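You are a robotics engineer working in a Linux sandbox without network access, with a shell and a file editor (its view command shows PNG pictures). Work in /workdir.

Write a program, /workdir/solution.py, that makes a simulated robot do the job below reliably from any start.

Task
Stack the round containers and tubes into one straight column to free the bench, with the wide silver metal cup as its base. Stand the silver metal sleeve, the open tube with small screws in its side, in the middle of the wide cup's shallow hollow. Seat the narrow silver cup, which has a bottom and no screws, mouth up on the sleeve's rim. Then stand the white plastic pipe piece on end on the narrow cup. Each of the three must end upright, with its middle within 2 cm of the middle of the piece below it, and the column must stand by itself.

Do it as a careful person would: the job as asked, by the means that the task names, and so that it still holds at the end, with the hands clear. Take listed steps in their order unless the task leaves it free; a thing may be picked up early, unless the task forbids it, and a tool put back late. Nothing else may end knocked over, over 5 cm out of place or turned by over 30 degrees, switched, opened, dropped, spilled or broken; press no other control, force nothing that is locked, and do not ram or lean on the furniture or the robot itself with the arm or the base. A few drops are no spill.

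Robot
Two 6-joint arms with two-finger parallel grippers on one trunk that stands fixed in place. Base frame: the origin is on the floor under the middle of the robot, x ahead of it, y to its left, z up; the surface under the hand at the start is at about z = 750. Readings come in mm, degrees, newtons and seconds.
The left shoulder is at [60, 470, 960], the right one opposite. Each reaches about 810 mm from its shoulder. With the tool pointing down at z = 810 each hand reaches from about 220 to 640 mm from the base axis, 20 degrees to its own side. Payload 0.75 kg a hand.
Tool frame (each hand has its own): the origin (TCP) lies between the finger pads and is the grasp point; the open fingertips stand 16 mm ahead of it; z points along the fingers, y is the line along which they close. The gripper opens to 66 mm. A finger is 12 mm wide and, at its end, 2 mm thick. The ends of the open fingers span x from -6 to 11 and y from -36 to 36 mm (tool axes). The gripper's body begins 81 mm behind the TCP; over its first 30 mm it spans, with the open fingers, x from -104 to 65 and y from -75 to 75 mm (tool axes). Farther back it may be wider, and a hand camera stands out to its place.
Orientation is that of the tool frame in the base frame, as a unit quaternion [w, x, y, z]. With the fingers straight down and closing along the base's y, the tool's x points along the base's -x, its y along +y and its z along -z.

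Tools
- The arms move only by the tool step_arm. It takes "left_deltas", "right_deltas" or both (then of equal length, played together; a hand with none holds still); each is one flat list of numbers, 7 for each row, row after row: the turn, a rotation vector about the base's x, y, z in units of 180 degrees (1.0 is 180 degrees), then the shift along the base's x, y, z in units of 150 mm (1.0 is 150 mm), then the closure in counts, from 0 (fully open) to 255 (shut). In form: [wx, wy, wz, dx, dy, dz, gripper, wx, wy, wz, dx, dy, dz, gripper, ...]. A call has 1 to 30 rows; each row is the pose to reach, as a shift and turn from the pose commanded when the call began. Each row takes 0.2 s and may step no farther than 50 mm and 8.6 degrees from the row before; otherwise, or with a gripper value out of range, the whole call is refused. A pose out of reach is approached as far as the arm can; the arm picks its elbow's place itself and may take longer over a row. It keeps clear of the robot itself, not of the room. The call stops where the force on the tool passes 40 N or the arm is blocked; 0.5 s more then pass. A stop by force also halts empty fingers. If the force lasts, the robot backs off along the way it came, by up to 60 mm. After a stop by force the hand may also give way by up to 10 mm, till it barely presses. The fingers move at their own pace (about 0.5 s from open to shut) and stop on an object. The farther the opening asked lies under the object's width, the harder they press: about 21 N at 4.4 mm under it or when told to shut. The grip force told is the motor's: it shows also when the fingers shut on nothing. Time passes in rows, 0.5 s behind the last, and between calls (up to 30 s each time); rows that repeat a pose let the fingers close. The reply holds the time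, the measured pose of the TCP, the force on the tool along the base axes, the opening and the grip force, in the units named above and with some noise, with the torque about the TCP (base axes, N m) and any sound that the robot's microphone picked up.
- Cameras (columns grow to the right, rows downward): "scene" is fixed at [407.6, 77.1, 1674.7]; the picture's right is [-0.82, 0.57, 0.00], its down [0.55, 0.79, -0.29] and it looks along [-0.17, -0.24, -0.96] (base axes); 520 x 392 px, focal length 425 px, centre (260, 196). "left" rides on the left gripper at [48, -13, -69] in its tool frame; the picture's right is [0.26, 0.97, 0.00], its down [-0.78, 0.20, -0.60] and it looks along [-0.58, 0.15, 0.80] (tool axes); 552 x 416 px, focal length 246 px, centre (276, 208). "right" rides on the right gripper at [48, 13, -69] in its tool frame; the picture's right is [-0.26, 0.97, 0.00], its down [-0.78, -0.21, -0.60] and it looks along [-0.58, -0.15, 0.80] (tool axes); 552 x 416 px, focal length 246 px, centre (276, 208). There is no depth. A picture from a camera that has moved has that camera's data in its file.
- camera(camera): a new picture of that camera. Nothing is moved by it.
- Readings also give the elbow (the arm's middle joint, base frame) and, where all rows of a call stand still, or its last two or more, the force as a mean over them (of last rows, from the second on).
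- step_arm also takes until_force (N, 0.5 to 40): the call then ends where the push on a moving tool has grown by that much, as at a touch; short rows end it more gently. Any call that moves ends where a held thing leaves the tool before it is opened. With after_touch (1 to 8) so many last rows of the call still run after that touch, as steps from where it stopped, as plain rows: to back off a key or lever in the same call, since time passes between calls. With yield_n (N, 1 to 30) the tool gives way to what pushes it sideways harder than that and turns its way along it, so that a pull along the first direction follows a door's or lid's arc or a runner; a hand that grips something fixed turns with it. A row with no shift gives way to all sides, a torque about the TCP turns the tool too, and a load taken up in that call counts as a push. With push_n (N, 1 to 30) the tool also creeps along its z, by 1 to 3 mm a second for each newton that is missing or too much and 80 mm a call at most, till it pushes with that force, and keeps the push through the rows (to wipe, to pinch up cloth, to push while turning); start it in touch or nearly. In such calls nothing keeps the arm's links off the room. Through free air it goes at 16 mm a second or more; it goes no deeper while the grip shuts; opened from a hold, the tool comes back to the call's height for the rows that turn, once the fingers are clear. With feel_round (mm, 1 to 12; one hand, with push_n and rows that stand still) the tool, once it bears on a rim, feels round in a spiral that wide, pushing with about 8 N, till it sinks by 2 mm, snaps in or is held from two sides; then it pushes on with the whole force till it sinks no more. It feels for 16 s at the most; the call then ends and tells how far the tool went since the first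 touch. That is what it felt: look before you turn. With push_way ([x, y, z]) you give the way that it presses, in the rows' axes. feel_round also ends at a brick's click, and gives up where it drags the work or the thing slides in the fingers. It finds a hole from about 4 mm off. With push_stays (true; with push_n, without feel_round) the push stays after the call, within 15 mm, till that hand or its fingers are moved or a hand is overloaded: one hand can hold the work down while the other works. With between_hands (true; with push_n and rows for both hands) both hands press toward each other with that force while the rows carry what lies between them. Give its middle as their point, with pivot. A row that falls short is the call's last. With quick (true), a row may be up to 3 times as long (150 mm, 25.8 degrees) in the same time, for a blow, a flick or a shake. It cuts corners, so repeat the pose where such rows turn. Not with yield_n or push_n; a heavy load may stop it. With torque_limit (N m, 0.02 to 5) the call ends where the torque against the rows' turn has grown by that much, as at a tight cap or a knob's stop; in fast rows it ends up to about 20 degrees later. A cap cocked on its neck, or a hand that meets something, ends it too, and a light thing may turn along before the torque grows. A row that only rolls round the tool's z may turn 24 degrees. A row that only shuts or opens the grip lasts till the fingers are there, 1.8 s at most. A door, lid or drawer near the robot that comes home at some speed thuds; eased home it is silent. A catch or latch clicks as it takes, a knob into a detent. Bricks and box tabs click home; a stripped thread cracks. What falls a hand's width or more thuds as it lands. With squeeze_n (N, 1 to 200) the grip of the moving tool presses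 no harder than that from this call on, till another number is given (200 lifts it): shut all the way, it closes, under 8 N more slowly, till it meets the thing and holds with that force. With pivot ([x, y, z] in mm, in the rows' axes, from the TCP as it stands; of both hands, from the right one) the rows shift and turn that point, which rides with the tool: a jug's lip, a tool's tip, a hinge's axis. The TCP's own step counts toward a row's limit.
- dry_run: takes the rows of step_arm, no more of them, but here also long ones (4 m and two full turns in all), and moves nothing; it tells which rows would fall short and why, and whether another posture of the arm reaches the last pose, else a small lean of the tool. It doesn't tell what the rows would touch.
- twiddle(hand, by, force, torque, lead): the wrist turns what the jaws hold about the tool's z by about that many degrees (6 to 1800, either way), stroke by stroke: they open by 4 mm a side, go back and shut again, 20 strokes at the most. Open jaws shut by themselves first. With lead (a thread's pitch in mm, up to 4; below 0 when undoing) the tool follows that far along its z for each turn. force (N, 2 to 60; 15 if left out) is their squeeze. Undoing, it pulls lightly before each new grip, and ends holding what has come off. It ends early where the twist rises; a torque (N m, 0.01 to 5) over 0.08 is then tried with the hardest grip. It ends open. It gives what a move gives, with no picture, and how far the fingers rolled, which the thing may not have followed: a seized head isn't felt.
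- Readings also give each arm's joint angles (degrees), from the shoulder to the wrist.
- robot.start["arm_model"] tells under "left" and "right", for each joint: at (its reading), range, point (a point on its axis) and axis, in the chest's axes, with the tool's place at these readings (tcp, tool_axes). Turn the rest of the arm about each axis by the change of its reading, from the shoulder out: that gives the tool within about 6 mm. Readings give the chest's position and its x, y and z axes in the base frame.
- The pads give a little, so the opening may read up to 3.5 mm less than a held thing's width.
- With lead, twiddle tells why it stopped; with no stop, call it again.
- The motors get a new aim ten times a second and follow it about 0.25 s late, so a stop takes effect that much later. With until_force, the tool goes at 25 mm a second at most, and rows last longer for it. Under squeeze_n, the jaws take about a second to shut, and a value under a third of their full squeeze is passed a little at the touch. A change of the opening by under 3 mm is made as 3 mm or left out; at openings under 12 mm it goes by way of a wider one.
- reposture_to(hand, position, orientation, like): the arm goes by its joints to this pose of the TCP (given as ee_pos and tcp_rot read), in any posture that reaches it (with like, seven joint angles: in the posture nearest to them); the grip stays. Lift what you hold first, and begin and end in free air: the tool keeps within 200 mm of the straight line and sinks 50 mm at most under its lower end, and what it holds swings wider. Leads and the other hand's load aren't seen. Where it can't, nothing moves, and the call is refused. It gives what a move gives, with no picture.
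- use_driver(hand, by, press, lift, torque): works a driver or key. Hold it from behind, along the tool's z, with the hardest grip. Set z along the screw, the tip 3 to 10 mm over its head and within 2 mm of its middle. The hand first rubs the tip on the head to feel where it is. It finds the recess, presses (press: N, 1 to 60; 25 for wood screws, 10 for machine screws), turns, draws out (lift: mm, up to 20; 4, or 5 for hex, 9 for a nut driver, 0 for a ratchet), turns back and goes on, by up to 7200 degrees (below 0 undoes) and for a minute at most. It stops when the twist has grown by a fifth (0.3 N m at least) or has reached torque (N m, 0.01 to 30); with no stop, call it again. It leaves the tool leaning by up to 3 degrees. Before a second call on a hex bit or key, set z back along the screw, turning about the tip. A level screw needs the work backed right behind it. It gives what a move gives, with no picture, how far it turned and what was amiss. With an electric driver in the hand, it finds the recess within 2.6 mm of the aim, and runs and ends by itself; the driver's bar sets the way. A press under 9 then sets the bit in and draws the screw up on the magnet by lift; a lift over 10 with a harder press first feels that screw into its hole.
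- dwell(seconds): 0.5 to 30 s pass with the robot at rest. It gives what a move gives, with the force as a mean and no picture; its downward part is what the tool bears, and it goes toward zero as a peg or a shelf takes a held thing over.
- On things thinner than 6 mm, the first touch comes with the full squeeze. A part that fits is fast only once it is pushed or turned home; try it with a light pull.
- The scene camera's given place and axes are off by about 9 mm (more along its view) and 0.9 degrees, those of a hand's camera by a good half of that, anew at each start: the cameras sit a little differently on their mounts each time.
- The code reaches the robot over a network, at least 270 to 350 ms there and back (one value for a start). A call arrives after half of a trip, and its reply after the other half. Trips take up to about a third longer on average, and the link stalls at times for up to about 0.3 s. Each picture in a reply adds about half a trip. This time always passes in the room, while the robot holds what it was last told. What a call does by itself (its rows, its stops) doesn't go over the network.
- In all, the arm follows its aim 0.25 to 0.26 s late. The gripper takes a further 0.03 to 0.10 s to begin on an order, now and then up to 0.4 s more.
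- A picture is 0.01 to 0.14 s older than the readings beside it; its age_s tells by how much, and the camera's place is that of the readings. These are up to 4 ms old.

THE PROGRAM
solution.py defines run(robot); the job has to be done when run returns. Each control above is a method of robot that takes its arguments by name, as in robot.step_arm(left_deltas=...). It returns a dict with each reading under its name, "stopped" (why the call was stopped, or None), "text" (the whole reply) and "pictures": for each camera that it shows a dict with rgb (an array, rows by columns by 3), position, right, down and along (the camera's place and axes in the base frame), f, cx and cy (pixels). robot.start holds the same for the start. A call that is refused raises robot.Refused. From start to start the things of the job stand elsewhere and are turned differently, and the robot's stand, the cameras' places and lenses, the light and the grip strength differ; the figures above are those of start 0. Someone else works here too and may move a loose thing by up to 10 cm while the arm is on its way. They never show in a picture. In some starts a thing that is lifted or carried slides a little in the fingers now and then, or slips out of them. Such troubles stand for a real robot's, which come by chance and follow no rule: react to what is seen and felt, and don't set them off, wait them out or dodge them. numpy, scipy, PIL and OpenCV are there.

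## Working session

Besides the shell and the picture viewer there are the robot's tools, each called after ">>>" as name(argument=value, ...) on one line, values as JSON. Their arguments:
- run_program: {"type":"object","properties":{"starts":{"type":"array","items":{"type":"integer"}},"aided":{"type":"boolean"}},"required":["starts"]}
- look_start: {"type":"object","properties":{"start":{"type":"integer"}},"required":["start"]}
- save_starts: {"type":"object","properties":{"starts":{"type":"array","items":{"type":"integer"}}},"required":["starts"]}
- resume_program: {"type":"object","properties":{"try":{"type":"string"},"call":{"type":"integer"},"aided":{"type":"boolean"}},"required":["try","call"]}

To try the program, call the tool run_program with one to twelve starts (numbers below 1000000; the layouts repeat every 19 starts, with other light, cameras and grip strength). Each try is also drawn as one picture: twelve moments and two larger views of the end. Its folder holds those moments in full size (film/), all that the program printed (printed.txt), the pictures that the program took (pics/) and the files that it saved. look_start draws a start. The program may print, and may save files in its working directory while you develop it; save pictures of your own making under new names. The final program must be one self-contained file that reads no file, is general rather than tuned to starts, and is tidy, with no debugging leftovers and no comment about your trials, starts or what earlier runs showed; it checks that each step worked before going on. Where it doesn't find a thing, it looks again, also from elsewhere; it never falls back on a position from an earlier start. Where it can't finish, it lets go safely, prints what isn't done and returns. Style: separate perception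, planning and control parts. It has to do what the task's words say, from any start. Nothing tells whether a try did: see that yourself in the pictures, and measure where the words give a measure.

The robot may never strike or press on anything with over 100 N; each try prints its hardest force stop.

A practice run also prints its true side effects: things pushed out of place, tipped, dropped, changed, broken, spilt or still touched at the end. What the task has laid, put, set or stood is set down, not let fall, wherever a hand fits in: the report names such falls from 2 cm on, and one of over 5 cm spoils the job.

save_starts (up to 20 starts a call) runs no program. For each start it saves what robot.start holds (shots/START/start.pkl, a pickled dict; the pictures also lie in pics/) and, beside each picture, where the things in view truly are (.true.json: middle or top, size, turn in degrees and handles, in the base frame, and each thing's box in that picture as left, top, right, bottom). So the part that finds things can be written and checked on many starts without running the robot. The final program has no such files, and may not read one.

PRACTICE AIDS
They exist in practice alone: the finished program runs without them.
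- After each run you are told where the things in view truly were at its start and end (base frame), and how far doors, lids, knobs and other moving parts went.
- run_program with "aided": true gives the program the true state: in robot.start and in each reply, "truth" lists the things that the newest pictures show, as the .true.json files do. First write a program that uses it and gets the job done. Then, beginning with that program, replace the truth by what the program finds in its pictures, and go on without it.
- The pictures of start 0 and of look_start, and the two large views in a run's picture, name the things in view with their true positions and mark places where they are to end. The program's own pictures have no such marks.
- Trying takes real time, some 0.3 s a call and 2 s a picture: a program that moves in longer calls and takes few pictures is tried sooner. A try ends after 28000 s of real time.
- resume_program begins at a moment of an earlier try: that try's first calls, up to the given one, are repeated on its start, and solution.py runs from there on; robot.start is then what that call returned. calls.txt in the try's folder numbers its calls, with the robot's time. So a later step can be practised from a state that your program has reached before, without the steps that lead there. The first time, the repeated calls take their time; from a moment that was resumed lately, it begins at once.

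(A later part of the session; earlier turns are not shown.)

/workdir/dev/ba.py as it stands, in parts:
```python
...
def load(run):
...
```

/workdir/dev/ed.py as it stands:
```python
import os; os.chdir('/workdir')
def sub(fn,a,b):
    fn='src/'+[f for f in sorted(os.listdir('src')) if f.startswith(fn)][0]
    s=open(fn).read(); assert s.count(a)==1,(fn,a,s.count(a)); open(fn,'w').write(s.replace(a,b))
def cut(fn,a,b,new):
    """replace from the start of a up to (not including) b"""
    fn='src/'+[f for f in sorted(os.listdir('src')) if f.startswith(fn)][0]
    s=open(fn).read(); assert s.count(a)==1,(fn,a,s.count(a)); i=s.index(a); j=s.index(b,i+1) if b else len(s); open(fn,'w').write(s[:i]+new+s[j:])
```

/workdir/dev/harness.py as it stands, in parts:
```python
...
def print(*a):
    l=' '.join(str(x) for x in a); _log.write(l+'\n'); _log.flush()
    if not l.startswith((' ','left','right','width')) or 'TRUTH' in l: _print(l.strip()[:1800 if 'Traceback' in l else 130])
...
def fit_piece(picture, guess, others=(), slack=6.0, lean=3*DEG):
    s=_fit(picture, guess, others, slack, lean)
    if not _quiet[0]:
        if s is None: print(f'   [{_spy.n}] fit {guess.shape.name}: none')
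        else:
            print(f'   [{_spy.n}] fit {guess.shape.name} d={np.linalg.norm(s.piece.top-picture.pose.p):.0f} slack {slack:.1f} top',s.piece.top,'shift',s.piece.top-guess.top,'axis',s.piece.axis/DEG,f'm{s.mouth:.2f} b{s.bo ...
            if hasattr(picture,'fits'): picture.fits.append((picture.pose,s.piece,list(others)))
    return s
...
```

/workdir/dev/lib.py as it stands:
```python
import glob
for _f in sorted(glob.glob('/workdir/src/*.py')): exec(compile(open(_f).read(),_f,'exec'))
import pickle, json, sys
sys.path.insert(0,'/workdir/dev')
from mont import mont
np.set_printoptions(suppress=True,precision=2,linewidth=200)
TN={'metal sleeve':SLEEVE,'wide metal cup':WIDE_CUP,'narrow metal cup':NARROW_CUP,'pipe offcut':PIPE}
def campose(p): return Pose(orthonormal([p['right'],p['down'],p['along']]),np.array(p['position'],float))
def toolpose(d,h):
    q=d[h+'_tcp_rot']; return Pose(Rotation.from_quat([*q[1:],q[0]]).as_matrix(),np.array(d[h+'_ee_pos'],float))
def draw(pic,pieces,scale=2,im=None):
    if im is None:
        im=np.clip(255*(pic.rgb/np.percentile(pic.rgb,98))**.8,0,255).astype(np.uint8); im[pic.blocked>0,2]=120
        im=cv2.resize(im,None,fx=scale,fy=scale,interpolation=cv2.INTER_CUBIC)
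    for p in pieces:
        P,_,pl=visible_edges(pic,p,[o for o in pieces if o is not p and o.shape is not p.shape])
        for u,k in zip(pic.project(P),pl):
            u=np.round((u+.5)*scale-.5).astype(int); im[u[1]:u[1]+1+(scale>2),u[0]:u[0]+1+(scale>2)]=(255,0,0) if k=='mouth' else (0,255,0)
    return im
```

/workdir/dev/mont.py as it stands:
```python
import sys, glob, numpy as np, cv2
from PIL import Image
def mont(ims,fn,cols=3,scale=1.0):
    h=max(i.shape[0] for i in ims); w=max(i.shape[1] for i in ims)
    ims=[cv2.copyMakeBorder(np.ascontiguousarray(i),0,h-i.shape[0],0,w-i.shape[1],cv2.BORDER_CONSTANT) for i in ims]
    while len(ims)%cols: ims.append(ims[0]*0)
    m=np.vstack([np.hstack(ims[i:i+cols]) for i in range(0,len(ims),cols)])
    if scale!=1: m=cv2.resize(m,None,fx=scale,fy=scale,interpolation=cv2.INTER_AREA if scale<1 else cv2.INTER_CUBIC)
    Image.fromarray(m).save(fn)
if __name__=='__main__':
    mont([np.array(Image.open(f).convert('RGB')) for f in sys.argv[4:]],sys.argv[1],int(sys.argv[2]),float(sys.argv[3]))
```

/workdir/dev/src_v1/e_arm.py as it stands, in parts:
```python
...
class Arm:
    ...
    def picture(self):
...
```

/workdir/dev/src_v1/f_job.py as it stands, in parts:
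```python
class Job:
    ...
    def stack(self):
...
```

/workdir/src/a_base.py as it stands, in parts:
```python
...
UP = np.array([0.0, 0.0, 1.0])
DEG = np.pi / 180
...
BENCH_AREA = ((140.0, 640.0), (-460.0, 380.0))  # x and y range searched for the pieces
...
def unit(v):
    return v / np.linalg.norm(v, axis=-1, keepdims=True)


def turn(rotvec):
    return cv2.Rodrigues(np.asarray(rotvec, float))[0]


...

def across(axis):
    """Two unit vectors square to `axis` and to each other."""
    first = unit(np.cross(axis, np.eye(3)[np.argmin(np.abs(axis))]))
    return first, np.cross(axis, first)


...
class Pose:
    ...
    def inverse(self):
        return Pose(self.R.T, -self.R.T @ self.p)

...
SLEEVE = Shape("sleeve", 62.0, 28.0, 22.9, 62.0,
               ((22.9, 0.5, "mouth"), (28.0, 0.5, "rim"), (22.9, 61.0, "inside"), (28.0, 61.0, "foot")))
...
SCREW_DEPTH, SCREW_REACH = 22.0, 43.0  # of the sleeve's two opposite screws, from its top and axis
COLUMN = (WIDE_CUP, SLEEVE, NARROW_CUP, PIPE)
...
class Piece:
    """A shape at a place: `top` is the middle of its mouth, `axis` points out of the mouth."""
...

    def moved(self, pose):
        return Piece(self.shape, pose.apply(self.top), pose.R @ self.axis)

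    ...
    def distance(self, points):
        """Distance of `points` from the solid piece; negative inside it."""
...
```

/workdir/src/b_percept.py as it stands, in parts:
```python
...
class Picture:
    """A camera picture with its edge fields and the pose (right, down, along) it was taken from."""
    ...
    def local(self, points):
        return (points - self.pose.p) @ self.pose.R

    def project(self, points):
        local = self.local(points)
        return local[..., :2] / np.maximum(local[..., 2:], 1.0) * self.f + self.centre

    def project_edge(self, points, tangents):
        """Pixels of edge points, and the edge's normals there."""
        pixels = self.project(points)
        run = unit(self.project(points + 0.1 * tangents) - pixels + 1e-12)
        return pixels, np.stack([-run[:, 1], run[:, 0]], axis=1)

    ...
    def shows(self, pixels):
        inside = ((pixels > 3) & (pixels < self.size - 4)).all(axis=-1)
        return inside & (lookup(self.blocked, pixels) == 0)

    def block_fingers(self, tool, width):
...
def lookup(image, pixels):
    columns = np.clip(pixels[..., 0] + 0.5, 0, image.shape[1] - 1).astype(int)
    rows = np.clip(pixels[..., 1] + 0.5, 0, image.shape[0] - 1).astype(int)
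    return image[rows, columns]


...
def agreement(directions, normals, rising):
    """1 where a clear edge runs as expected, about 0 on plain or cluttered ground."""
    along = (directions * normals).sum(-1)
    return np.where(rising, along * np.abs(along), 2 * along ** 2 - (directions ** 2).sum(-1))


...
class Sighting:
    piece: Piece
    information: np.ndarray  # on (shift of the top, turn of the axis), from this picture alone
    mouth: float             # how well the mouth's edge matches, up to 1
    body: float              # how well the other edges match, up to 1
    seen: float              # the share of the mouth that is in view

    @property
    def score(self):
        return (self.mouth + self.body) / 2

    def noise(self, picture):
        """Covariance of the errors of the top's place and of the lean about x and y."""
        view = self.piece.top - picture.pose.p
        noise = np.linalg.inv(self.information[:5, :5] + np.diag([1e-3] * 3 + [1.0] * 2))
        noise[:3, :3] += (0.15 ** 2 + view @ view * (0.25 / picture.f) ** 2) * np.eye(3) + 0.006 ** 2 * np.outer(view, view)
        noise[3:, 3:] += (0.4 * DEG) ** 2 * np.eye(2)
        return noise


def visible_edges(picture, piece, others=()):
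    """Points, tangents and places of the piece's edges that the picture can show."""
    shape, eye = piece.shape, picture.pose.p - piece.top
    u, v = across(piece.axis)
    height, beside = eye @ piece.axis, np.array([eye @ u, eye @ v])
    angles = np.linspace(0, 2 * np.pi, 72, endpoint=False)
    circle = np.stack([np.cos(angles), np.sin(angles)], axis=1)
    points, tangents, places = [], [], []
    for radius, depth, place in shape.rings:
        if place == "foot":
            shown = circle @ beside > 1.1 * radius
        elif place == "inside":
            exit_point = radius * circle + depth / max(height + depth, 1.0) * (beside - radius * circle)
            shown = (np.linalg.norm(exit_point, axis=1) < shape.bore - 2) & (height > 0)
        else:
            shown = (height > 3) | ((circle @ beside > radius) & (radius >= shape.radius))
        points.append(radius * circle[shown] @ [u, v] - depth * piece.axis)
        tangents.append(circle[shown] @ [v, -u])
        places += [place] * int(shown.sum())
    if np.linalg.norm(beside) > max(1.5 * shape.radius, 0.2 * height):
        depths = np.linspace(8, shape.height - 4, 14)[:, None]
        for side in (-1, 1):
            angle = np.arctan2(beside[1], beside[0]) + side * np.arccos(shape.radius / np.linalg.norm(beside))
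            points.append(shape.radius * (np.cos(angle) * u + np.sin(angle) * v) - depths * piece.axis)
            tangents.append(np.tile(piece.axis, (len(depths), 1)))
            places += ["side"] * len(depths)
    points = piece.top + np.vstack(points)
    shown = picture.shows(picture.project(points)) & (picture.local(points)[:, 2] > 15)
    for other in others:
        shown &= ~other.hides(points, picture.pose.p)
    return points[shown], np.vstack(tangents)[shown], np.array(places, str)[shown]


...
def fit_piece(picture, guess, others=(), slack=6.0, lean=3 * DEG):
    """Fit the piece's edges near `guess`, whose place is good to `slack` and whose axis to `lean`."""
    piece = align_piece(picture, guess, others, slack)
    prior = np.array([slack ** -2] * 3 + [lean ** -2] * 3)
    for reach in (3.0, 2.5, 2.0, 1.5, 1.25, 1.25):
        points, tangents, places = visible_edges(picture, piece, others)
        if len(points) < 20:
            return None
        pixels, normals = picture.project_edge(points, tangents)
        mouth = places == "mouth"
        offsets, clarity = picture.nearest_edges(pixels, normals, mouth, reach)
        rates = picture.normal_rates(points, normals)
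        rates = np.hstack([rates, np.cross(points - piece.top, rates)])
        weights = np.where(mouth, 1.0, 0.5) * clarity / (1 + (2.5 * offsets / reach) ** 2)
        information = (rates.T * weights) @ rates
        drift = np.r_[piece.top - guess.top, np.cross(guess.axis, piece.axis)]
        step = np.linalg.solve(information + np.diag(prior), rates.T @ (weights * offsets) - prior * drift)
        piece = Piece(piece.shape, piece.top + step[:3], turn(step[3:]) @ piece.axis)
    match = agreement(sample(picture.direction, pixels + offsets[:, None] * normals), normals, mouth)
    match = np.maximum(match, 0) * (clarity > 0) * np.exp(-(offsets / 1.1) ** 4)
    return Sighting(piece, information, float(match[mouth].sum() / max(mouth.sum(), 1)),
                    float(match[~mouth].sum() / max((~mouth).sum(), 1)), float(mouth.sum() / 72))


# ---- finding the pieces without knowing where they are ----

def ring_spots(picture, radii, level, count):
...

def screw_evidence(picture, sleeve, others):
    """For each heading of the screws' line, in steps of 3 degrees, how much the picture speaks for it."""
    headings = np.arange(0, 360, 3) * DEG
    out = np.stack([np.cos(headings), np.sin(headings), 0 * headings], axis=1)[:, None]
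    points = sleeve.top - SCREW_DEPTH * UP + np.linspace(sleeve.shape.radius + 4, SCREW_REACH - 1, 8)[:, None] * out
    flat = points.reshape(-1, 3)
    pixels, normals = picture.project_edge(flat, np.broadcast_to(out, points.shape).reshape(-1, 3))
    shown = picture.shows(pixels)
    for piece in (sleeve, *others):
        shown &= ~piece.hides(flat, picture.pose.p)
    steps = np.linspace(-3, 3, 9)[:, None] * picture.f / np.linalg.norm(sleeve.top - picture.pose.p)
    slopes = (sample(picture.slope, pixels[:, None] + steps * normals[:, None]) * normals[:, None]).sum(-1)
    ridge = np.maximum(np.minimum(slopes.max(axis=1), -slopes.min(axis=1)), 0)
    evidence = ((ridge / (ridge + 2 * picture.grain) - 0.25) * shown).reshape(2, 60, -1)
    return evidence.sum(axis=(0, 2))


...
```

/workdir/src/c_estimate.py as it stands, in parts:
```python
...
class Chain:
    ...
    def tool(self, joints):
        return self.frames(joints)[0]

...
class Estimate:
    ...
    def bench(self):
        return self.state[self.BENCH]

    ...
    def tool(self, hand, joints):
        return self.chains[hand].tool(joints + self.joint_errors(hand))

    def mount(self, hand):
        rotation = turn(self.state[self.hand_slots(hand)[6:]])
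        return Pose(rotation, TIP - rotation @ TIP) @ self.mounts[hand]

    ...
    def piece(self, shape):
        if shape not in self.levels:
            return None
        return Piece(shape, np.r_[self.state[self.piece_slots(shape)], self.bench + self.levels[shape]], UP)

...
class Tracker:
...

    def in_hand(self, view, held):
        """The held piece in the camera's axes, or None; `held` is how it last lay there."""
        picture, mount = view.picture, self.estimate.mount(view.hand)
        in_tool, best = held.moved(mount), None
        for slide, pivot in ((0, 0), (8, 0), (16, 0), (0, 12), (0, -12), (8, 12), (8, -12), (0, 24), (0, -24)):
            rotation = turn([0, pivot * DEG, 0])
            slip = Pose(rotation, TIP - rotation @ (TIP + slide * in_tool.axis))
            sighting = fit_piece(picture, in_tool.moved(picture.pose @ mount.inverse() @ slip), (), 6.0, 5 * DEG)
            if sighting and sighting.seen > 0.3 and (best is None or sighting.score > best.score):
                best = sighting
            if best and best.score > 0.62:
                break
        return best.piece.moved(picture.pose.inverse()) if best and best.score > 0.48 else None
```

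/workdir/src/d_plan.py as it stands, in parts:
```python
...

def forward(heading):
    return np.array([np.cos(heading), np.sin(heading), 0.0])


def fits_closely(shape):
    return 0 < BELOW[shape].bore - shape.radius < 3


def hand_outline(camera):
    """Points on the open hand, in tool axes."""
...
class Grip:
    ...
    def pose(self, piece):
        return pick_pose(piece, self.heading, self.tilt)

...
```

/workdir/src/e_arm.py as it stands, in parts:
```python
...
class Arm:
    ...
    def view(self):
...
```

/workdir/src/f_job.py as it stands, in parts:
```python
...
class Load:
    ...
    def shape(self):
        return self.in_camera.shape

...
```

```bash
cd /workdir && grep "fit pipe" runs/017_start9/log.txt | sed -n '1,30p' | cut -c1-170; grep -B8 -m1 "cannot reach" runs/017_start0/log.txt | cut -c1-170; ls runs/017_start9/ov_* | tail -42 | head -12 | tr '\n' ' '
```

```text
   [77] fit pipe piece d=152 slack 4.0 top [390.43 -51.51 823.98] shift [-0.51  0.96  0.41] axis [ 0.07 -0.24 57.3 ] m0.56 b0.78 seen1.00
   [79] fit pipe piece d=127 slack 4.0 top [391.01 -52.49 823.3 ] shift [ 0.   -0.22 -0.16] axis [ 0.2  -0.09 57.3 ] m0.56 b0.77 seen1.00
   [81] fit pipe piece d=106 slack 4.0 top [391.04 -51.84 823.32] shift [ 0.05  0.52 -0.17] axis [ 0.23 -0.12 57.3 ] m0.61 b0.72 seen1.00
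   [88] fit pipe piece d=79 slack 4.0 top [391.65 -51.7  823.51] shift [0.51 0.48 0.08] axis [ 0.7   0.04 57.29] m0.68 b0.42 seen1.00
   [92] fit pipe piece d=79 slack 6.0 top [391.74 -51.22 990.68] shift [ 0.21  0.14 -0.48] axis [ 0.34  0.17 57.29] m0.81 b0.45 seen0.82
   [94] fit pipe piece d=78 slack 6.0 top [434.59  32.29 990.72] shift [-0.32 -0.22  0.19] axis [ 0.31  0.21 57.29] m0.50 b0.59 seen0.82
   [94] fit pipe piece d=78 slack 6.0 top [433.51  31.82 989.5 ] shift [-1.34 -0.66  6.98] axis [-0.77 -0.21 57.29] m0.08 b0.46 seen0.81
   [94] fit pipe piece d=92 slack 6.0 top [443.67  32.74 976.19] shift [8.88 0.29 1.67] axis [ 0.22  0.14 57.3 ] m0.04 b0.28 seen0.79
   [94] fit pipe piece d=86 slack 6.0 top [441.34  37.57 991.15] shift [2.85 2.47 0.2 ] axis [ 8.33  6.51 56.31] m0.22 b0.26 seen1.00
   [94] fit pipe piece d=82 slack 6.0 top [438.01  29.83 987.4 ] shift [ 6.55 -0.2  -1.78] axis [-8.75 -5.51 56.35] m0.30 b0.14 seen0.75
   [94] fit pipe piece d=90 slack 6.0 top [443.24  35.4  982.27] shift [ 6.15  1.31 -0.87] axis [ 9.09  7.69 56.04] m0.19 b0.19 seen0.83
   [94] fit pipe piece d=82 slack 6.0 top [438.05  29.83 986.36] shift [ 5.29 -1.15  5.02] axis [-7.79 -4.44 56.59] m0.16 b0.20 seen0.76
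   [94] fit pipe piece d=88 slack 6.0 top [442.95  38.95 992.24] shift [0.87 1.26 1.78] axis [16.38 13.84 53.13] m0.00 b0.35 seen0.00
   [94] fit pipe piece d=78 slack 6.0 top [433.64  26.86 985.11] shift [ 5.32 -0.92 -1.88] axis [-17.68 -12.22  53.11] m0.22 b0.14 seen0.81
   [97] fit pipe piece d=77 slack 6.0 top [496.07 -22.67 980.52] shift [-0.59 -0.4   0.53] axis [-0.2  -0.5  57.29] m0.32 b0.69 seen0.82
   [97] fit pipe piece d=78 slack 6.0 top [495.63 -22.89 978.65] shift [-1.02 -0.66  6.66] axis [-0.97 -0.95 57.28] m0.05 b0.48 seen0.81
   [97] fit pipe piece d=91 slack 6.0 top [504.04 -21.91 963.56] shift [ 7.4   0.29 -0.44] axis [-0.13 -0.44 57.29] m0.08 b0.24 seen0.81
   [97] fit pipe piece d=87 slack 6.0 top [503.96 -15.2  980.29] shift [ 3.67  4.45 -0.25] axis [ 7.29  6.6  56.45] m0.21 b0.37 seen1.00
   [97] fit pipe piece d=70 slack 6.0 top [489.7  -28.71 979.2 ] shift [-3.51 -3.95  0.67] axis [-7.88 -7.93 56.19] m0.20 b0.25 seen0.76
   [97] fit pipe piece d=90 slack 6.0 top [505.77 -20.61 970.82] shift [ 6.84 -0.01 -1.89] axis [ 9.61  6.79 56.07] m0.40 b0.06 seen0.81
   [97] fit pipe piece d=82 slack 6.0 top [500.51 -27.02 974.48] shift [ 5.97 -3.28  3.77] axis [-9.58 -7.39 56.  ] m0.12 b0.16 seen0.72
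   [97] fit pipe piece d=92 slack 6.0 top [509.24 -15.15 979.15] shift [ 5.32  1.86 -0.98] axis [18.42 12.1  52.89] m0.00 b0.32 seen0.00
   [97] fit pipe piece d=77 slack 6.0 top [495.52 -29.21 973.9 ] shift [ 5.45 -2.21 -2.33] axis [-17.81 -13.37  52.79] m0.23 b0.17 seen0.82
   [104] fit pipe piece d=84 slack 6.0 top [505.18 -19.56 969.02] shift [ 6.46  0.15 -2.42] axis [-0.92 -0.78 57.28] m0.36 b0.27 seen0.79
   [104] fit pipe piece d=77 slack 6.0 top [497.77 -19.67 969.91] shift [-1.03 -0.13  6.47] axis [ 0.68 -0.15 57.29] m0.01 b0.49 seen0.81
   [104] fit pipe piece d=91 slack 6.0 top [508.21 -18.69 957.45] shift [9.33 0.68 2.  ] axis [ 1.15  0.25 57.28] m0.06 b0.24 seen0.78
   [104] fit pipe piece d=85 slack 6.0 top [503.05 -16.52 965.24] shift [ 0.57  0.56 -6.94] axis [ 9.88  5.8  56.14] m0.11 b0.17 seen0.86
   [104] fit pipe piece d=79 slack 6.0 top [500.64 -23.93 966.68] shift [ 5.47 -1.74 -3.09] axis [-9.15 -7.95 56.  ] m0.26 b0.16 seen0.74
   [104] fit pipe piece d=83 slack 6.0 top [505.27 -21.45 968.74] shift [ 4.07 -3.58  4.43] axis [ 9.03  5.5  56.31] m0.05 b0.09 seen0.75
   [104] fit pipe piece d=85 slack 6.0 top [505.84 -24.99 963.7 ] shift [ 9.24 -3.93  1.73] axis [-10.96  -8.2   55.64] m0.19 b0.14 seen0.71
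   [229] settle l err [-1.09 -0.49 -0.56] lead [ 0.39  1.    1.   -1.   -1.    1.  ]
   [230] settle l err [-0.41 -0.04  3.18] lead [-1.    1.   -1.   -0.36  1.    0.73]
   [231] settle l err [ 0.07 -0.57  1.29] lead [-1.    1.    0.79  1.   -1.   -0.89]
   [231] settle l err [-1.34  1.5   1.29] lead [-1.    1.    0.79  1.   -1.   -0.89]
   [232] settle l err [-1.14  0.29 -1.23] lead [-1.  1. -1.  1.  1. -1.]
   [233] settle l err [ 0.26  0.29 -0.44] lead [-1.    0.9  -1.   -1.   -0.08 -1.  ]
   [238] fit pipe piece d=68 slack 6.0 top [307.38 -74.4  962.34] shift [-0.11  0.06  0.14] axis [ 0.34 -0.18 57.29] m0.90 b0.65 seen0.81
X 12 (2.5, 0) IN 1,1,-1 0,-1,0 -1,-0,0 -1,0,-0 dz -13.5 cup -1,1 0 piv 0
Trying again: the left hand cannot reach that far.
runs/017_start9/ov_073.jpg runs/017_start9/ov_075.jpg runs/017_start9/ov_077.jpg runs/017_start9/ov_079.jpg runs/017_start9/ov_081.jpg runs/017_start9/ov_088.jpg runs/017_start9/ov_092.jpg runs/017_start9/ov_094.jpg runs/017_start9/ov_097.jpg runs/017_start9/ov_104.jpg runs/017_start9/ov_108.jpg runs/017_start9/ov_112.jpg 
```

```bash
cd /workdir && P=runs/017_start9/pics; python dev/mont.py dev/m.png 3 0.9 $P/081_*.png $P/088_*.png $P/092_*.png $P/094_*.png $P/097_*.png $P/108_*.png; ls $P | sed -n '60,64p'
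```

```text
100_right.png
103_right.json
103_right.png
111_right.json
111_right.pngTraceback (most recent call last):
  File "/workdir/dev/mont.py", line 11, in <module>
    mont([np.array(Image.open(f).convert('RGB')) for f in sys.argv[4:]],sys.argv[1],int(sys.argv[2]),float(sys.argv[3]))
                   ~~~~~~~~~~^^^
    fp = builtins.open(filename, "rb")
FileNotFoundError: [Errno 2] No such file or directory: 'runs/017_start9/pics/081_*.png'
```

View /workdir/dev/m.png

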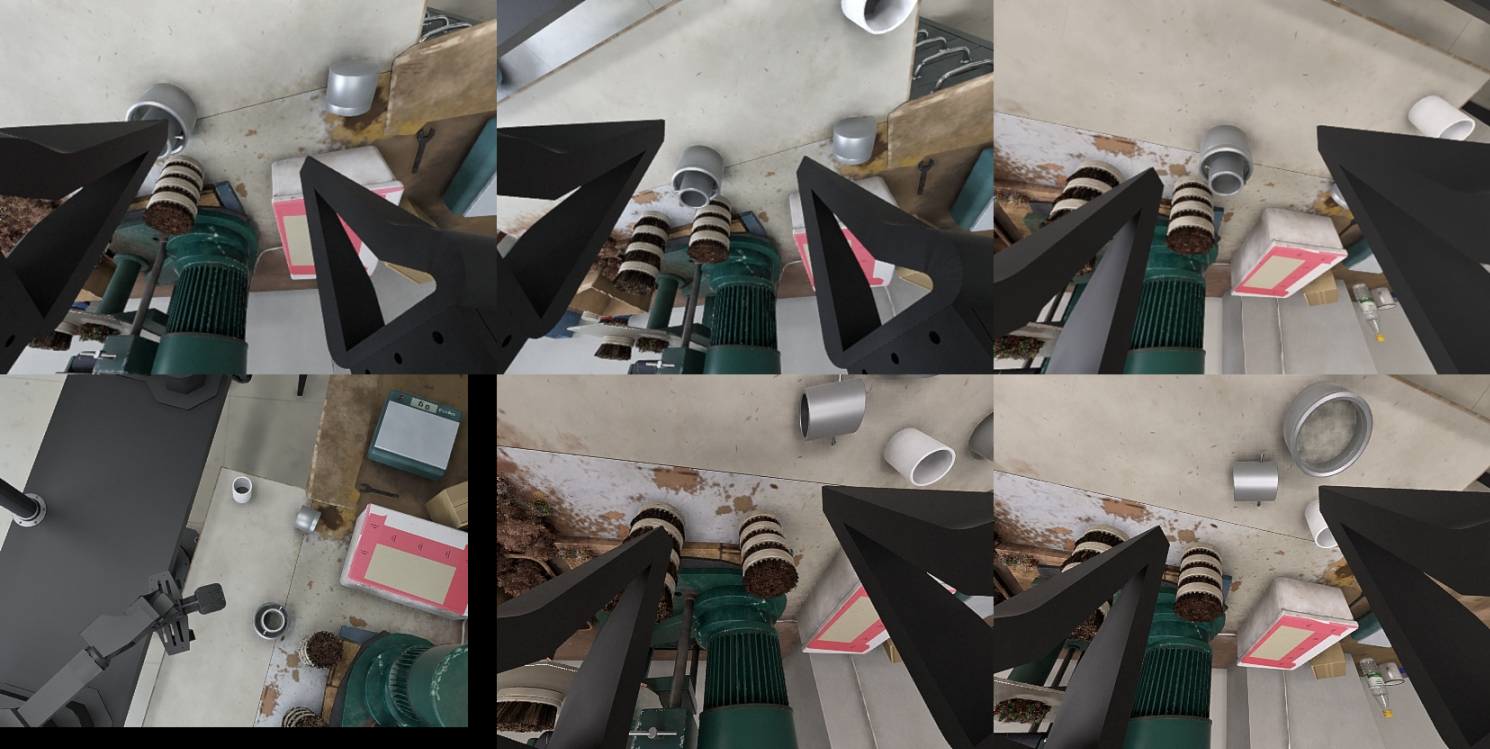

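```bash
cd /workdir && cat >> dev/lib.py <<'E'
from PIL import Image
import os
BY={s.name:s for s in COLUMN}
def views(d):
    V=pickle.load(open(d+'/views.pkl','rb')); F=[f for f in sorted(glob.glob(d+'/pics/*.png')) if 'scene' not in f and not os.path.basename(f).startswith('000_')]
    assert len(F)==len(V),(d,len(F),len(V))
    for v,f in zip(V,F): v['file']=f
    return {v['n']:v for v in V}
def pic(v):
    j=json.load(open(v['file'][:-3]+'json')); j['rgb']=np.array(Image.open(v['file']).convert('RGB'))
    p=Picture(j,Pose(*v['pose'])); p.block_fingers(Pose(*v['tool']),v['width']); return p
def known(v): return [Piece(BY[n],t,a) for n,t,a in v['known']]
def held(v): return v['held'] and Piece(BY[v['held'][0]],*v['held'][1:])
E
python - <<'E'
exec(open('/workdir/dev/lib.py').read())
V=views('/workdir/runs/017_start9')
mont([np.array(Image.open(V[n]['file']).convert('RGB')) for n in (81,88,92,94,97,108)],'/workdir/dev/m.png',3,.9); print('ok')
E
```

```text
ok
```

View /workdir/dev/m.png

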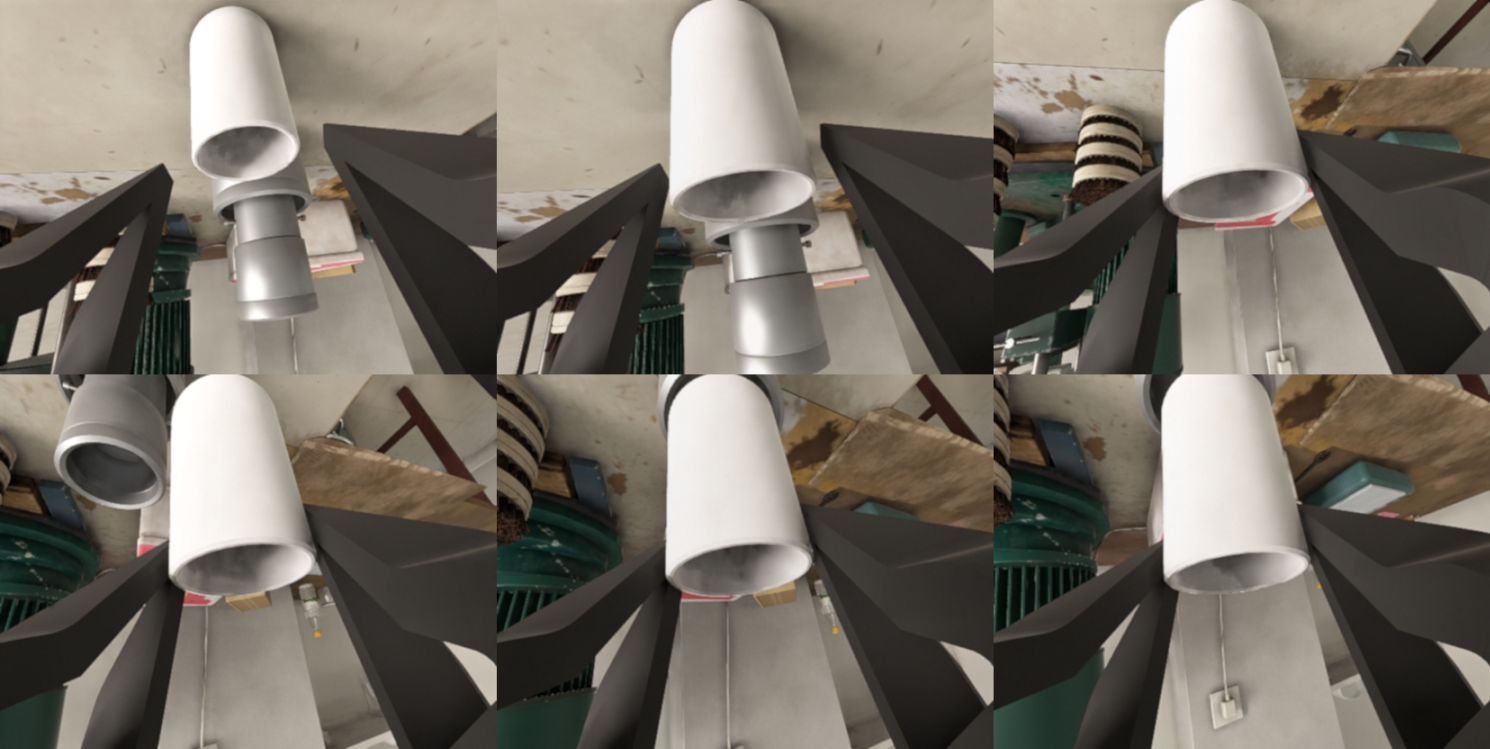

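```bash
cd /workdir && export OMP_NUM_THREADS=1 OPENBLAS_NUM_THREADS=1 && python - <<'E'
exec(open('/workdir/dev/lib.py').read())
ims=[]
for d,n in (('017_start9',97),('017_start9',92),('017_start0',238),('017_start2',None)):
    V=views('/workdir/runs/'+d)
    if n is None: n=[k for k,v in V.items() if v['held'] and v['held'][0]=='pipe piece'][2]
    v=V[n]; p=pic(v); s=fit_piece(p,held(v),(),3,2*DEG); print(s.mouth,s.body)
    im=draw(p,[s.piece],4); c=(p.project(s.piece.top)*4).astype(int)
    ims.append(im[c[1]-220:c[1]+220,c[0]-400:c[0]+400])
mont(ims,'/workdir/dev/m.png',2,.9)
E
```

```text
0.3245145536329408 0.6900403390294217
0.8089833529558345 0.45013861407894995
0.8846172520286152 0.6525647453285575
0.8566412551930306 0.6900150470996838
```

View /workdir/dev/m.png

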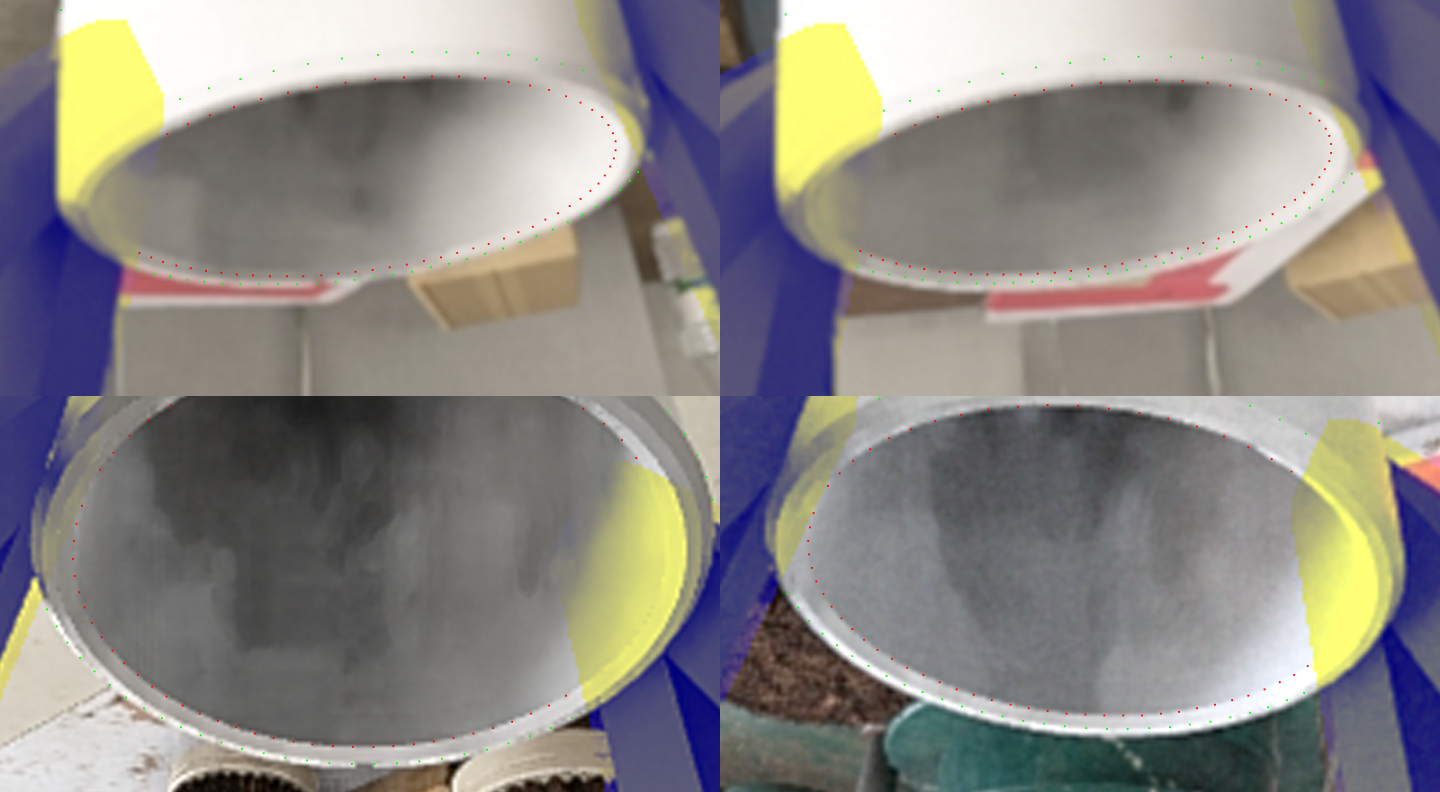

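```bash
cd /workdir && export OMP_NUM_THREADS=1 OPENBLAS_NUM_THREADS=1 && cat > dev/t_held.py <<'E'
exec(open('/workdir/dev/lib.py').read())
rng=np.random.default_rng(0)
for d in sys.argv[1:]:
    V=views(d); R={}
    last={}
    for n,v in V.items():
        if not v['held']: continue
        if len(R.get(v['held'][0],[]))>=14: continue
        p=pic(v); h=held(v); tool=Pose(*v['tool']); S=[]
        for k in range(8):
            g=h if k==0 else Piece(h.shape,h.top+tool.R@(rng.uniform(-5,5,3)*[1,0.1,1]),turn(tool.R[:,1]*rng.uniform(-5,5)*DEG)@h.axis)
            s=fit_piece(p,g,(),6,5*DEG)
            if s: S.append(s)
        b=max(S,key=lambda s:s.score); near=[s for s in S if np.linalg.norm(s.piece.foot-b.piece.foot)<1.5]; far=[s.score for s in S if np.linalg.norm(s.piece.foot-b.piece.foot)>=2.5]
        R.setdefault(h.shape.name,[]).append((b.score,len(near)/8,max(far,default=0),*b.piece.moved(tool.inverse()).foot))
    for k,r in R.items():
        r=np.array(r); print(d[-11:],k,len(r),'best min/med %.2f %.2f'%(r[:,0].min(),np.median(r[:,0])),'conv %.2f'%r[:,1].mean(),'wrong max %.2f'%r[:,2].max(),'foot step med',np.median(np.abs(np.diff(r[:,3:],axis=0)),0))
E
python dev/t_held.py runs/017*; python - <<'E'
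exec(open('/workdir/dev/ed.py').read())
cut('b','    for radius, depth, place in shape.rings:','    points = piece.top + np.vstack','''    for radius, depth, place in shape.rings:
        near_side = circle @ beside > 1.1 * radius
        if place == "foot":
            shown = near_side | (height < -depth - 3)
        elif place == "inside":
            exit_point = radius * circle + depth / max(height + depth, 1.0) * (beside - radius * circle)
            shown = (np.linalg.norm(exit_point, axis=1) < shape.bore - 2) & (height > 0) | (height < -depth - 3)
        else:
            shown = (height > 3) | (near_side & (radius >= shape.radius))
        points.append(radius * circle[shown] @ [u, v] - depth * piece.axis)
        tangents.append(circle[shown] @ [v, -u])
        faint = (place == "mouth") & (circle[shown] @ beside < -0.8 * height)  # far side, seen at a slant
        places += np.where(faint, "lip", place).tolist()
    if np.linalg.norm(beside) > max(1.5 * shape.radius, 0.2 * abs(height)):
        depths = np.linspace(6, shape.height - 4, 14 if height > np.linalg.norm(beside) else 28)[:, None]
        for side in (-1, 1):
            angle = np.arctan2(beside[1], beside[0]) + side * np.arccos(shape.radius / np.linalg.norm(beside))
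            points.append(shape.radius * (np.cos(angle) * u + np.sin(angle) * v) - depths * piece.axis)
            tangents.append(np.tile(piece.axis, (len(depths), 1)))
            places += ["side"] * len(depths)
''')
sub('b','float(mouth.sum() / 72))','float(np.isin(places, ("mouth", "lip")).sum() / 72))')
sub('b','''        return (self.mouth + self.body) / 2
''','''        share = min(self.seen, 0.25) * 2
        return share * self.mouth + (1 - share) * self.body
''')
E
python dev/t_held.py runs/017*
```

```text
/017_start0 sleeve 4 best min/med 0.62 0.72 conv 0.88 wrong max 0.45 foot step med [0.05 0.02 0.03]
/017_start0 narrow cup 4 best min/med 0.79 0.82 conv 0.81 wrong max 0.47 foot step med [0.06 0.05 0.05]
/017_start0 pipe piece 14 best min/med 0.56 0.78 conv 0.54 wrong max 0.63 foot step med [0.26 0.06 0.21]
/017_start1 sleeve 4 best min/med 0.72 0.74 conv 0.88 wrong max 0.42 foot step med [0.08 0.12 0.12]
/017_start1 narrow cup 4 best min/med 0.81 0.81 conv 0.56 wrong max 0.61 foot step med [0.03 0.03 0.04]
/017_start1 pipe piece 14 best min/med 0.62 0.74 conv 0.59 wrong max 0.57 foot step med [0.37 0.11 0.33]
/017_start2 sleeve 4 best min/med 0.55 0.65 conv 0.75 wrong max 0.48 foot step med [0.27 0.04 0.11]
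/017_start2 narrow cup 4 best min/med 0.75 0.78 conv 0.78 wrong max 0.48 foot step med [0.04 0.1  0.03]
/017_start2 pipe piece 14 best min/med 0.55 0.70 conv 0.44 wrong max 0.71 foot step med [0.5  0.09 0.25]
/017_start9 sleeve 4 best min/med 0.69 0.77 conv 0.91 wrong max 0.34 foot step med [0.16 0.09 0.1 ]
/017_start9 narrow cup 4 best min/med 0.71 0.71 conv 0.72 wrong max 0.48 foot step med [0.01 0.03 0.07]
/017_start9 pipe piece 14 best min/med 0.39 0.52 conv 0.56 wrong max 0.46 foot step med [0.43 0.17 0.19]
/017_start0 sleeve 4 best min/med 0.66 0.75 conv 0.88 wrong max 0.45 foot step med [0.05 0.03 0.05]
/017_start0 narrow cup 4 best min/med 0.78 0.80 conv 0.91 wrong max 0.45 foot step med [0.06 0.08 0.08]
/017_start0 pipe piece 14 best min/med 0.45 0.80 conv 0.51 wrong max 0.69 foot step med [0.3  0.06 0.18]
/017_start1 sleeve 4 best min/med 0.74 0.76 conv 0.91 wrong max 0.40 foot step med [0.14 0.11 0.06]
/017_start1 narrow cup 4 best min/med 0.84 0.85 conv 0.66 wrong max 0.59 foot step med [0.06 0.05 0.01]
/017_start1 pipe piece 14 best min/med 0.60 0.73 conv 0.59 wrong max 0.59 foot step med [0.41 0.13 0.36]
/017_start2 sleeve 4 best min/med 0.68 0.73 conv 0.75 wrong max 0.54 foot step med [0.28 0.04 0.2 ]
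/017_start2 narrow cup 4 best min/med 0.75 0.78 conv 0.78 wrong max 0.50 foot step med [0.06 0.13 0.04]
/017_start2 pipe piece 14 best min/med 0.43 0.72 conv 0.38 wrong max 0.69 foot step med [1.7  0.12 0.49]
/017_start9 sleeve 4 best min/med 0.75 0.80 conv 0.88 wrong max 0.52 foot step med [0.17 0.08 0.14]
/017_start9 narrow cup 4 best min/med 0.74 0.74 conv 0.69 wrong max 0.43 foot step med [0.06 0.09 0.05]
/017_start9 pipe piece 14 best min/med 0.42 0.56 conv 0.49 wrong max 0.46 foot step med [0.36 0.14 0.29]
```

```bash
cd /workdir && export OMP_NUM_THREADS=1 OPENBLAS_NUM_THREADS=1 && python - <<'E'
exec(open('/workdir/dev/ed.py').read())
sub('b','''# ---- finding the pieces without knowing where they are ----
''','''def match_shifts(picture, piece, others, shifts):
    """How well the piece's edges match, on average, when it is moved by each of the shifts."""
    points, tangents, places = visible_edges(picture, piece, others)
    if len(points) < 20:
        return np.zeros(len(shifts))
    _, normals = picture.project_edge(points, tangents)
    directions = lookup(picture.soft_direction, picture.project(points + shifts[:, None]))
    weights = np.where(np.isin(places, ("mouth", "side")), 1.0, 0.5)
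    return agreement(directions, normals, places == "mouth") @ weights / weights.sum()


def fit_held(picture, piece, tool):
    """Fit a piece that may have slid between the fingers of `tool`, or pivoted about the line between them."""
    grid = np.stack(np.meshgrid(np.arange(-9, 9.1, 0.75), np.arange(-6, 20.1, 0.75)), -1).reshape(-1, 2)
    slides, options = grid @ [np.cross(tool.R[:, 1], piece.axis), -piece.axis], []
    for pivot in np.arange(-24, 25, 2):
        rotation = turn(pivot * DEG * tool.R[:, 1])
        turned = piece.moved(Pose(rotation, tool.p - rotation @ tool.p))
        scores = match_shifts(picture, turned, (), slides) - 0.002 * (np.linalg.norm(grid, axis=1) + abs(pivot))
        options.append((scores.max(), replace(turned, top=turned.top + slides[scores.argmax()])))
    guesses = [piece] + [guess for _, guess in sorted(options, key=lambda option: -option[0])[:4]]
    sightings = [sighting for guess in guesses if (sighting := fit_piece(picture, guess, (), 1.5, 2 * DEG))]
    return max(sightings, default=None,
               key=lambda sighting: sighting.score - 0.02 * min(np.linalg.norm(sighting.piece.foot - piece.foot), 3))


# ---- finding the pieces without knowing where they are ----
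''')
cut('c','    def in_hand(self',None,'''    def in_hand(self, view, held):
        """The held piece in the camera's axes, or None; `held` is how it last lay there."""
        camera = view.picture.pose
        sighting = fit_held(view.picture, held.moved(camera), camera @ self.estimate.mount(view.hand).inverse())
        return sighting.piece.moved(camera.inverse()) if sighting and sighting.score > 0.4 else None


''')
E
cat > dev/t_held.py <<'E'
exec(open('/workdir/dev/lib.py').read())
import time
rng=np.random.default_rng(0); bad=[]
for d in sys.argv[1:]:
    V=views(d); R={}
    for n,v in V.items():
        if not v['held']: continue
        if len(R.get(v['held'][0],[]))>=(14 if 'pipe' in v['held'][0] else 3): continue
        p=pic(v); h=held(v); tool=Pose(*v['tool']); S=[]; t0=time.time()
        for k in range(3):
            g=h if k==0 else Piece(h.shape,h.top+tool.R@(rng.uniform(-4,4,3)*[1,0.1,1]),turn(tool.R[:,1]*rng.uniform(-5,5)*DEG)@h.axis)
            s=fit_held(p,g,tool)
            if s: S.append(s)
        b=max(S,key=lambda s:s.score); near=[s for s in S if np.linalg.norm(s.piece.foot-b.piece.foot)<1.5]; far=[s for s in S if np.linalg.norm(s.piece.foot-b.piece.foot)>=1.5]
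        R.setdefault(h.shape.name,[]).append((b.score,len(near)/3,max([s.score for s in far],default=0),*b.piece.moved(tool.inverse()).foot))
        if far or b.score<.55: bad.append(draw(p,[b.piece],2)[:620,250:850]); print('   ',n,'%.2f %.2f'%(b.mouth,b.body),[('%.2f'%s.score,(s.piece.foot-b.piece.foot).round(1)) for s in far])
    for k,r in R.items():
        r=np.array(r); print(d[-11:],k,len(r),'best min/med %.2f %.2f'%(r[:,0].min(),np.median(r[:,0])),'conv %.2f'%r[:,1].mean(),'wrong max %.2f'%r[:,2].max(),'foot step med',np.median(np.abs(np.diff(r[:,3:],axis=0)),0),'%.1fs'%((time.time()-t0)/3))
mont(bad[::max(len(bad)//6,1)][:6],'/workdir/dev/m.png',3,.8)
E
python dev/t_held.py runs/017*
```

```text
/017_start0 sleeve 3 best min/med 0.66 0.70 conv 1.00 wrong max 0.00 foot step med [0.13 0.08 0.08] 0.4s
/017_start0 narrow cup 3 best min/med 0.78 0.79 conv 1.00 wrong max 0.00 foot step med [0.09 0.09 0.06] 0.4s
/017_start0 pipe piece 14 best min/med 0.67 0.82 conv 1.00 wrong max 0.00 foot step med [0.24 0.05 0.17] 0.4s
    192 0.79 0.66 [('0.65', array([ 1.8, -0.6, -0.2]))]
/017_start1 sleeve 3 best min/med 0.75 0.76 conv 1.00 wrong max 0.00 foot step med [1.21 0.14 0.25] 0.3s
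/017_start1 narrow cup 3 best min/med 0.84 0.85 conv 1.00 wrong max 0.00 foot step med [0.04 0.06 0.01] 0.3s
/017_start1 pipe piece 14 best min/med 0.64 0.74 conv 0.98 wrong max 0.65 foot step med [0.34 0.1  0.27] 0.3s
/017_start2 sleeve 3 best min/med 0.71 0.76 conv 1.00 wrong max 0.00 foot step med [0.19 0.03 0.12] 0.4s
/017_start2 narrow cup 3 best min/med 0.75 0.79 conv 1.00 wrong max 0.00 foot step med [0.07 0.15 0.06] 0.4s
/017_start2 pipe piece 14 best min/med 0.68 0.75 conv 1.00 wrong max 0.00 foot step med [0.37 0.04 0.1 ] 0.4s
/017_start9 sleeve 3 best min/med 0.76 0.79 conv 1.00 wrong max 0.00 foot step med [0.15 0.09 0.08] 0.3s
/017_start9 narrow cup 3 best min/med 0.74 0.74 conv 1.00 wrong max 0.00 foot step med [0.09 0.15 0.14] 0.3s
/017_start9 pipe piece 14 best min/med 0.56 0.58 conv 1.00 wrong max 0.00 foot step med [0.11 0.07 0.1 ] 0.3s
```

```bash
cd /workdir && export OMP_NUM_THREADS=1 OPENBLAS_NUM_THREADS=1 && python - <<'E'
exec(open('/workdir/dev/ed.py').read())
sub('a','''def across(axis):''','''def forward(heading):
    return np.array([np.cos(heading), np.sin(heading), 0.0])


def heading_of(direction):
    return float(np.arctan2(direction[1], direction[0]))


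def across(axis):''')
sub('a','''    first = unit(np.cross(axis, np.eye(3)[np.argmin(np.abs(axis))]))
''','''    first = unit(np.cross([0.0, 1.0, 0.0] if abs(axis[2]) > 0.7 else UP, axis))
''')
sub('a','''    def moved(self, pose):
''','''    @property
    def flipped(self):
        return Piece(self.shape, self.foot, -self.axis)

    def moved(self, pose):
''')
sub('b','''def match_shifts(picture, piece, others, shifts):
    """How well the piece's edges match, on average, when it is moved by each of the shifts."""
    points, tangents, places = visible_edges(picture, piece, others)
    if len(points) < 20:
        return np.zeros(len(shifts))
''','''def match_shifts(picture, piece, shifts, stride=1):
    """How well the piece's edges match, on average, when it is moved by each of the shifts."""
    points, tangents, places = (part[::stride] for part in visible_edges(picture, piece))
    if len(points) < 26:
        return np.zeros(len(shifts))
''')
sub('b','match_shifts(picture, turned, (), slides)','match_shifts(picture, turned, slides)')
cut('b','def screw_evidence(','    flat = points','''def screw_evidence(picture, sleeve, others):
    """For each direction of the screws' line, in steps of 3 degrees, how much the picture speaks for it."""
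    angles = np.arange(0, 360, 3) * DEG
    out = (np.stack([np.cos(angles), np.sin(angles)], axis=1) @ across(sleeve.axis))[:, None]
    points = sleeve.top - SCREW_DEPTH * sleeve.axis + np.linspace(sleeve.shape.radius + 4, SCREW_REACH - 1, 8)[:, None] * out
''')
s=open('src/b_percept.py').read()
s+='''def find_fallen(picture, shape, bench, known=()):
    """Sightings of the piece lying on its side, the best first; either end may be given as its top."""
    cell, options = 45.0, []
    blank = replace(shape, rings=((shape.radius, 0.5, "rim"), (shape.radius, shape.height - 1, "foot")))
    steps = np.arange(-cell / 2, cell / 2, 2.5)
    shifts = np.array(list(product(steps, steps, [0.0])))
    for x, y in product(*(np.arange(low, high, cell) for low, high in BENCH_AREA)):
        middle = np.array([x, y, bench + shape.radius])
        if not (picture.shows(picture.project(middle)) and 60 < picture.local(middle)[2] < 420):
            continue
        for axis in map(forward, np.arange(0, 180, 10) * DEG):
            top = middle + shape.height / 2 * axis
            scores = match_shifts(picture, Piece(blank, top, axis), shifts, stride=3)
            options.append((scores.max(), Piece(shape, top + shifts[scores.argmax()], axis)))
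    guesses = [guess for score, guess in sorted(options, key=lambda option: -option[0])
               if score > 0.25 and all(other.distance(guess.middle) > shape.radius / 2 for other in known)]
    sightings = [fit_fallen(picture, guess, known, 5.0) for guess in guesses[:8]]
    return sorted(filter(None, sightings), key=lambda sighting: -sighting.body)


def fit_fallen(picture, guess, others, slack):
    """Fit a piece whose open end may be either of its ends."""
    sightings = [fit_piece(picture, piece, others, slack, 5 * DEG) for piece in (guess, guess.flipped)]
    return max(filter(None, sightings), key=lambda sighting: sighting.body, default=None)


def end_evidence(picture, piece, others):
    """Positive where the picture shows that the piece's top is at the given end, negative for the other end."""
    if piece.shape is SLEEVE:
        return (screw_evidence(picture, piece, others).max() - screw_evidence(picture, piece.flipped, others).max()) / 2
    for sense, end in ((1, piece), (-1, piece.flipped)):
        if unit(picture.pose.p - end.top) @ end.axis > 0.25:
            sighting = fit_piece(picture, end, others, 2.0, 2 * DEG)
            return sense * 3 * (sighting.mouth - 0.5) if sighting and sighting.seen > 0.6 else 0.0
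    return 0.0


# ---- other things on the bench ----

CLUTTER_CELL, CLUTTER_CORNER, CLUTTER_SIZE = 8.0, np.array([380.0, -560.0]), (56, 140)
CLUTTER_HEIGHT = 190.0  # taken for all of it, since one picture does not tell


def dark_things(picture, bench):
    """The cells of the clutter grid where a picture from above shows something big and much darker than the bench."""
    cells = CLUTTER_CORNER + CLUTTER_CELL * np.moveaxis(np.indices(CLUTTER_SIZE), 0, -1)
    pixels = picture.project(np.dstack([cells, np.full(CLUTTER_SIZE, bench + 0.7 * CLUTTER_HEIGHT)]))
    shade, shown = lookup(cv2.GaussianBlur(picture.grey, (0, 0), 2.5), pixels), picture.shows(pixels)
    dark = shown & (shade < 0.72 * np.percentile(shade[shown], 80))
    return cv2.morphologyEx(dark.astype(np.uint8), cv2.MORPH_OPEN, cv2.getStructuringElement(cv2.MORPH_ELLIPSE, (7, 7))) > 0


'''
open('src/b_percept.py','w').write(s)
sub('d','''def forward(heading):
    return np.array([np.cos(heading), np.sin(heading), 0.0])


''','')
E
python - <<'E'
exec(open('/workdir/dev/lib.py').read())
ims=[]
for s in range(0,59,2):
    st=pickle.load(open(f'/workdir/shots/{s}/start.pkl','rb'))
    p=Picture(st['pictures']['scene'],campose(st['pictures']['scene']))
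    m=dark_things(p,750.)
    cells=CLUTTER_CORNER+CLUTTER_CELL*np.moveaxis(np.indices(CLUTTER_SIZE),0,-1)
    px=p.project(np.dstack([cells,np.full(CLUTTER_SIZE,750+133.)]))
    im=np.clip(lookup(p.rgb,px)/np.percentile(p.rgb,95)*255,0,255).astype(np.uint8); im[~p.shows(px)]=(0,0,90)
    im=cv2.resize(im,None,fx=2,fy=2); M=cv2.resize(m.astype(np.uint8),None,fx=2,fy=2,interpolation=0)
    im[(M>0)&(cv2.erode(M,np.ones((3,3),np.uint8))==0)]=(255,0,255); ims.append(im[::-1,::-1])
mont(ims,'/workdir/dev/m.png',5); print('ok')
E
```

```text
ok
```

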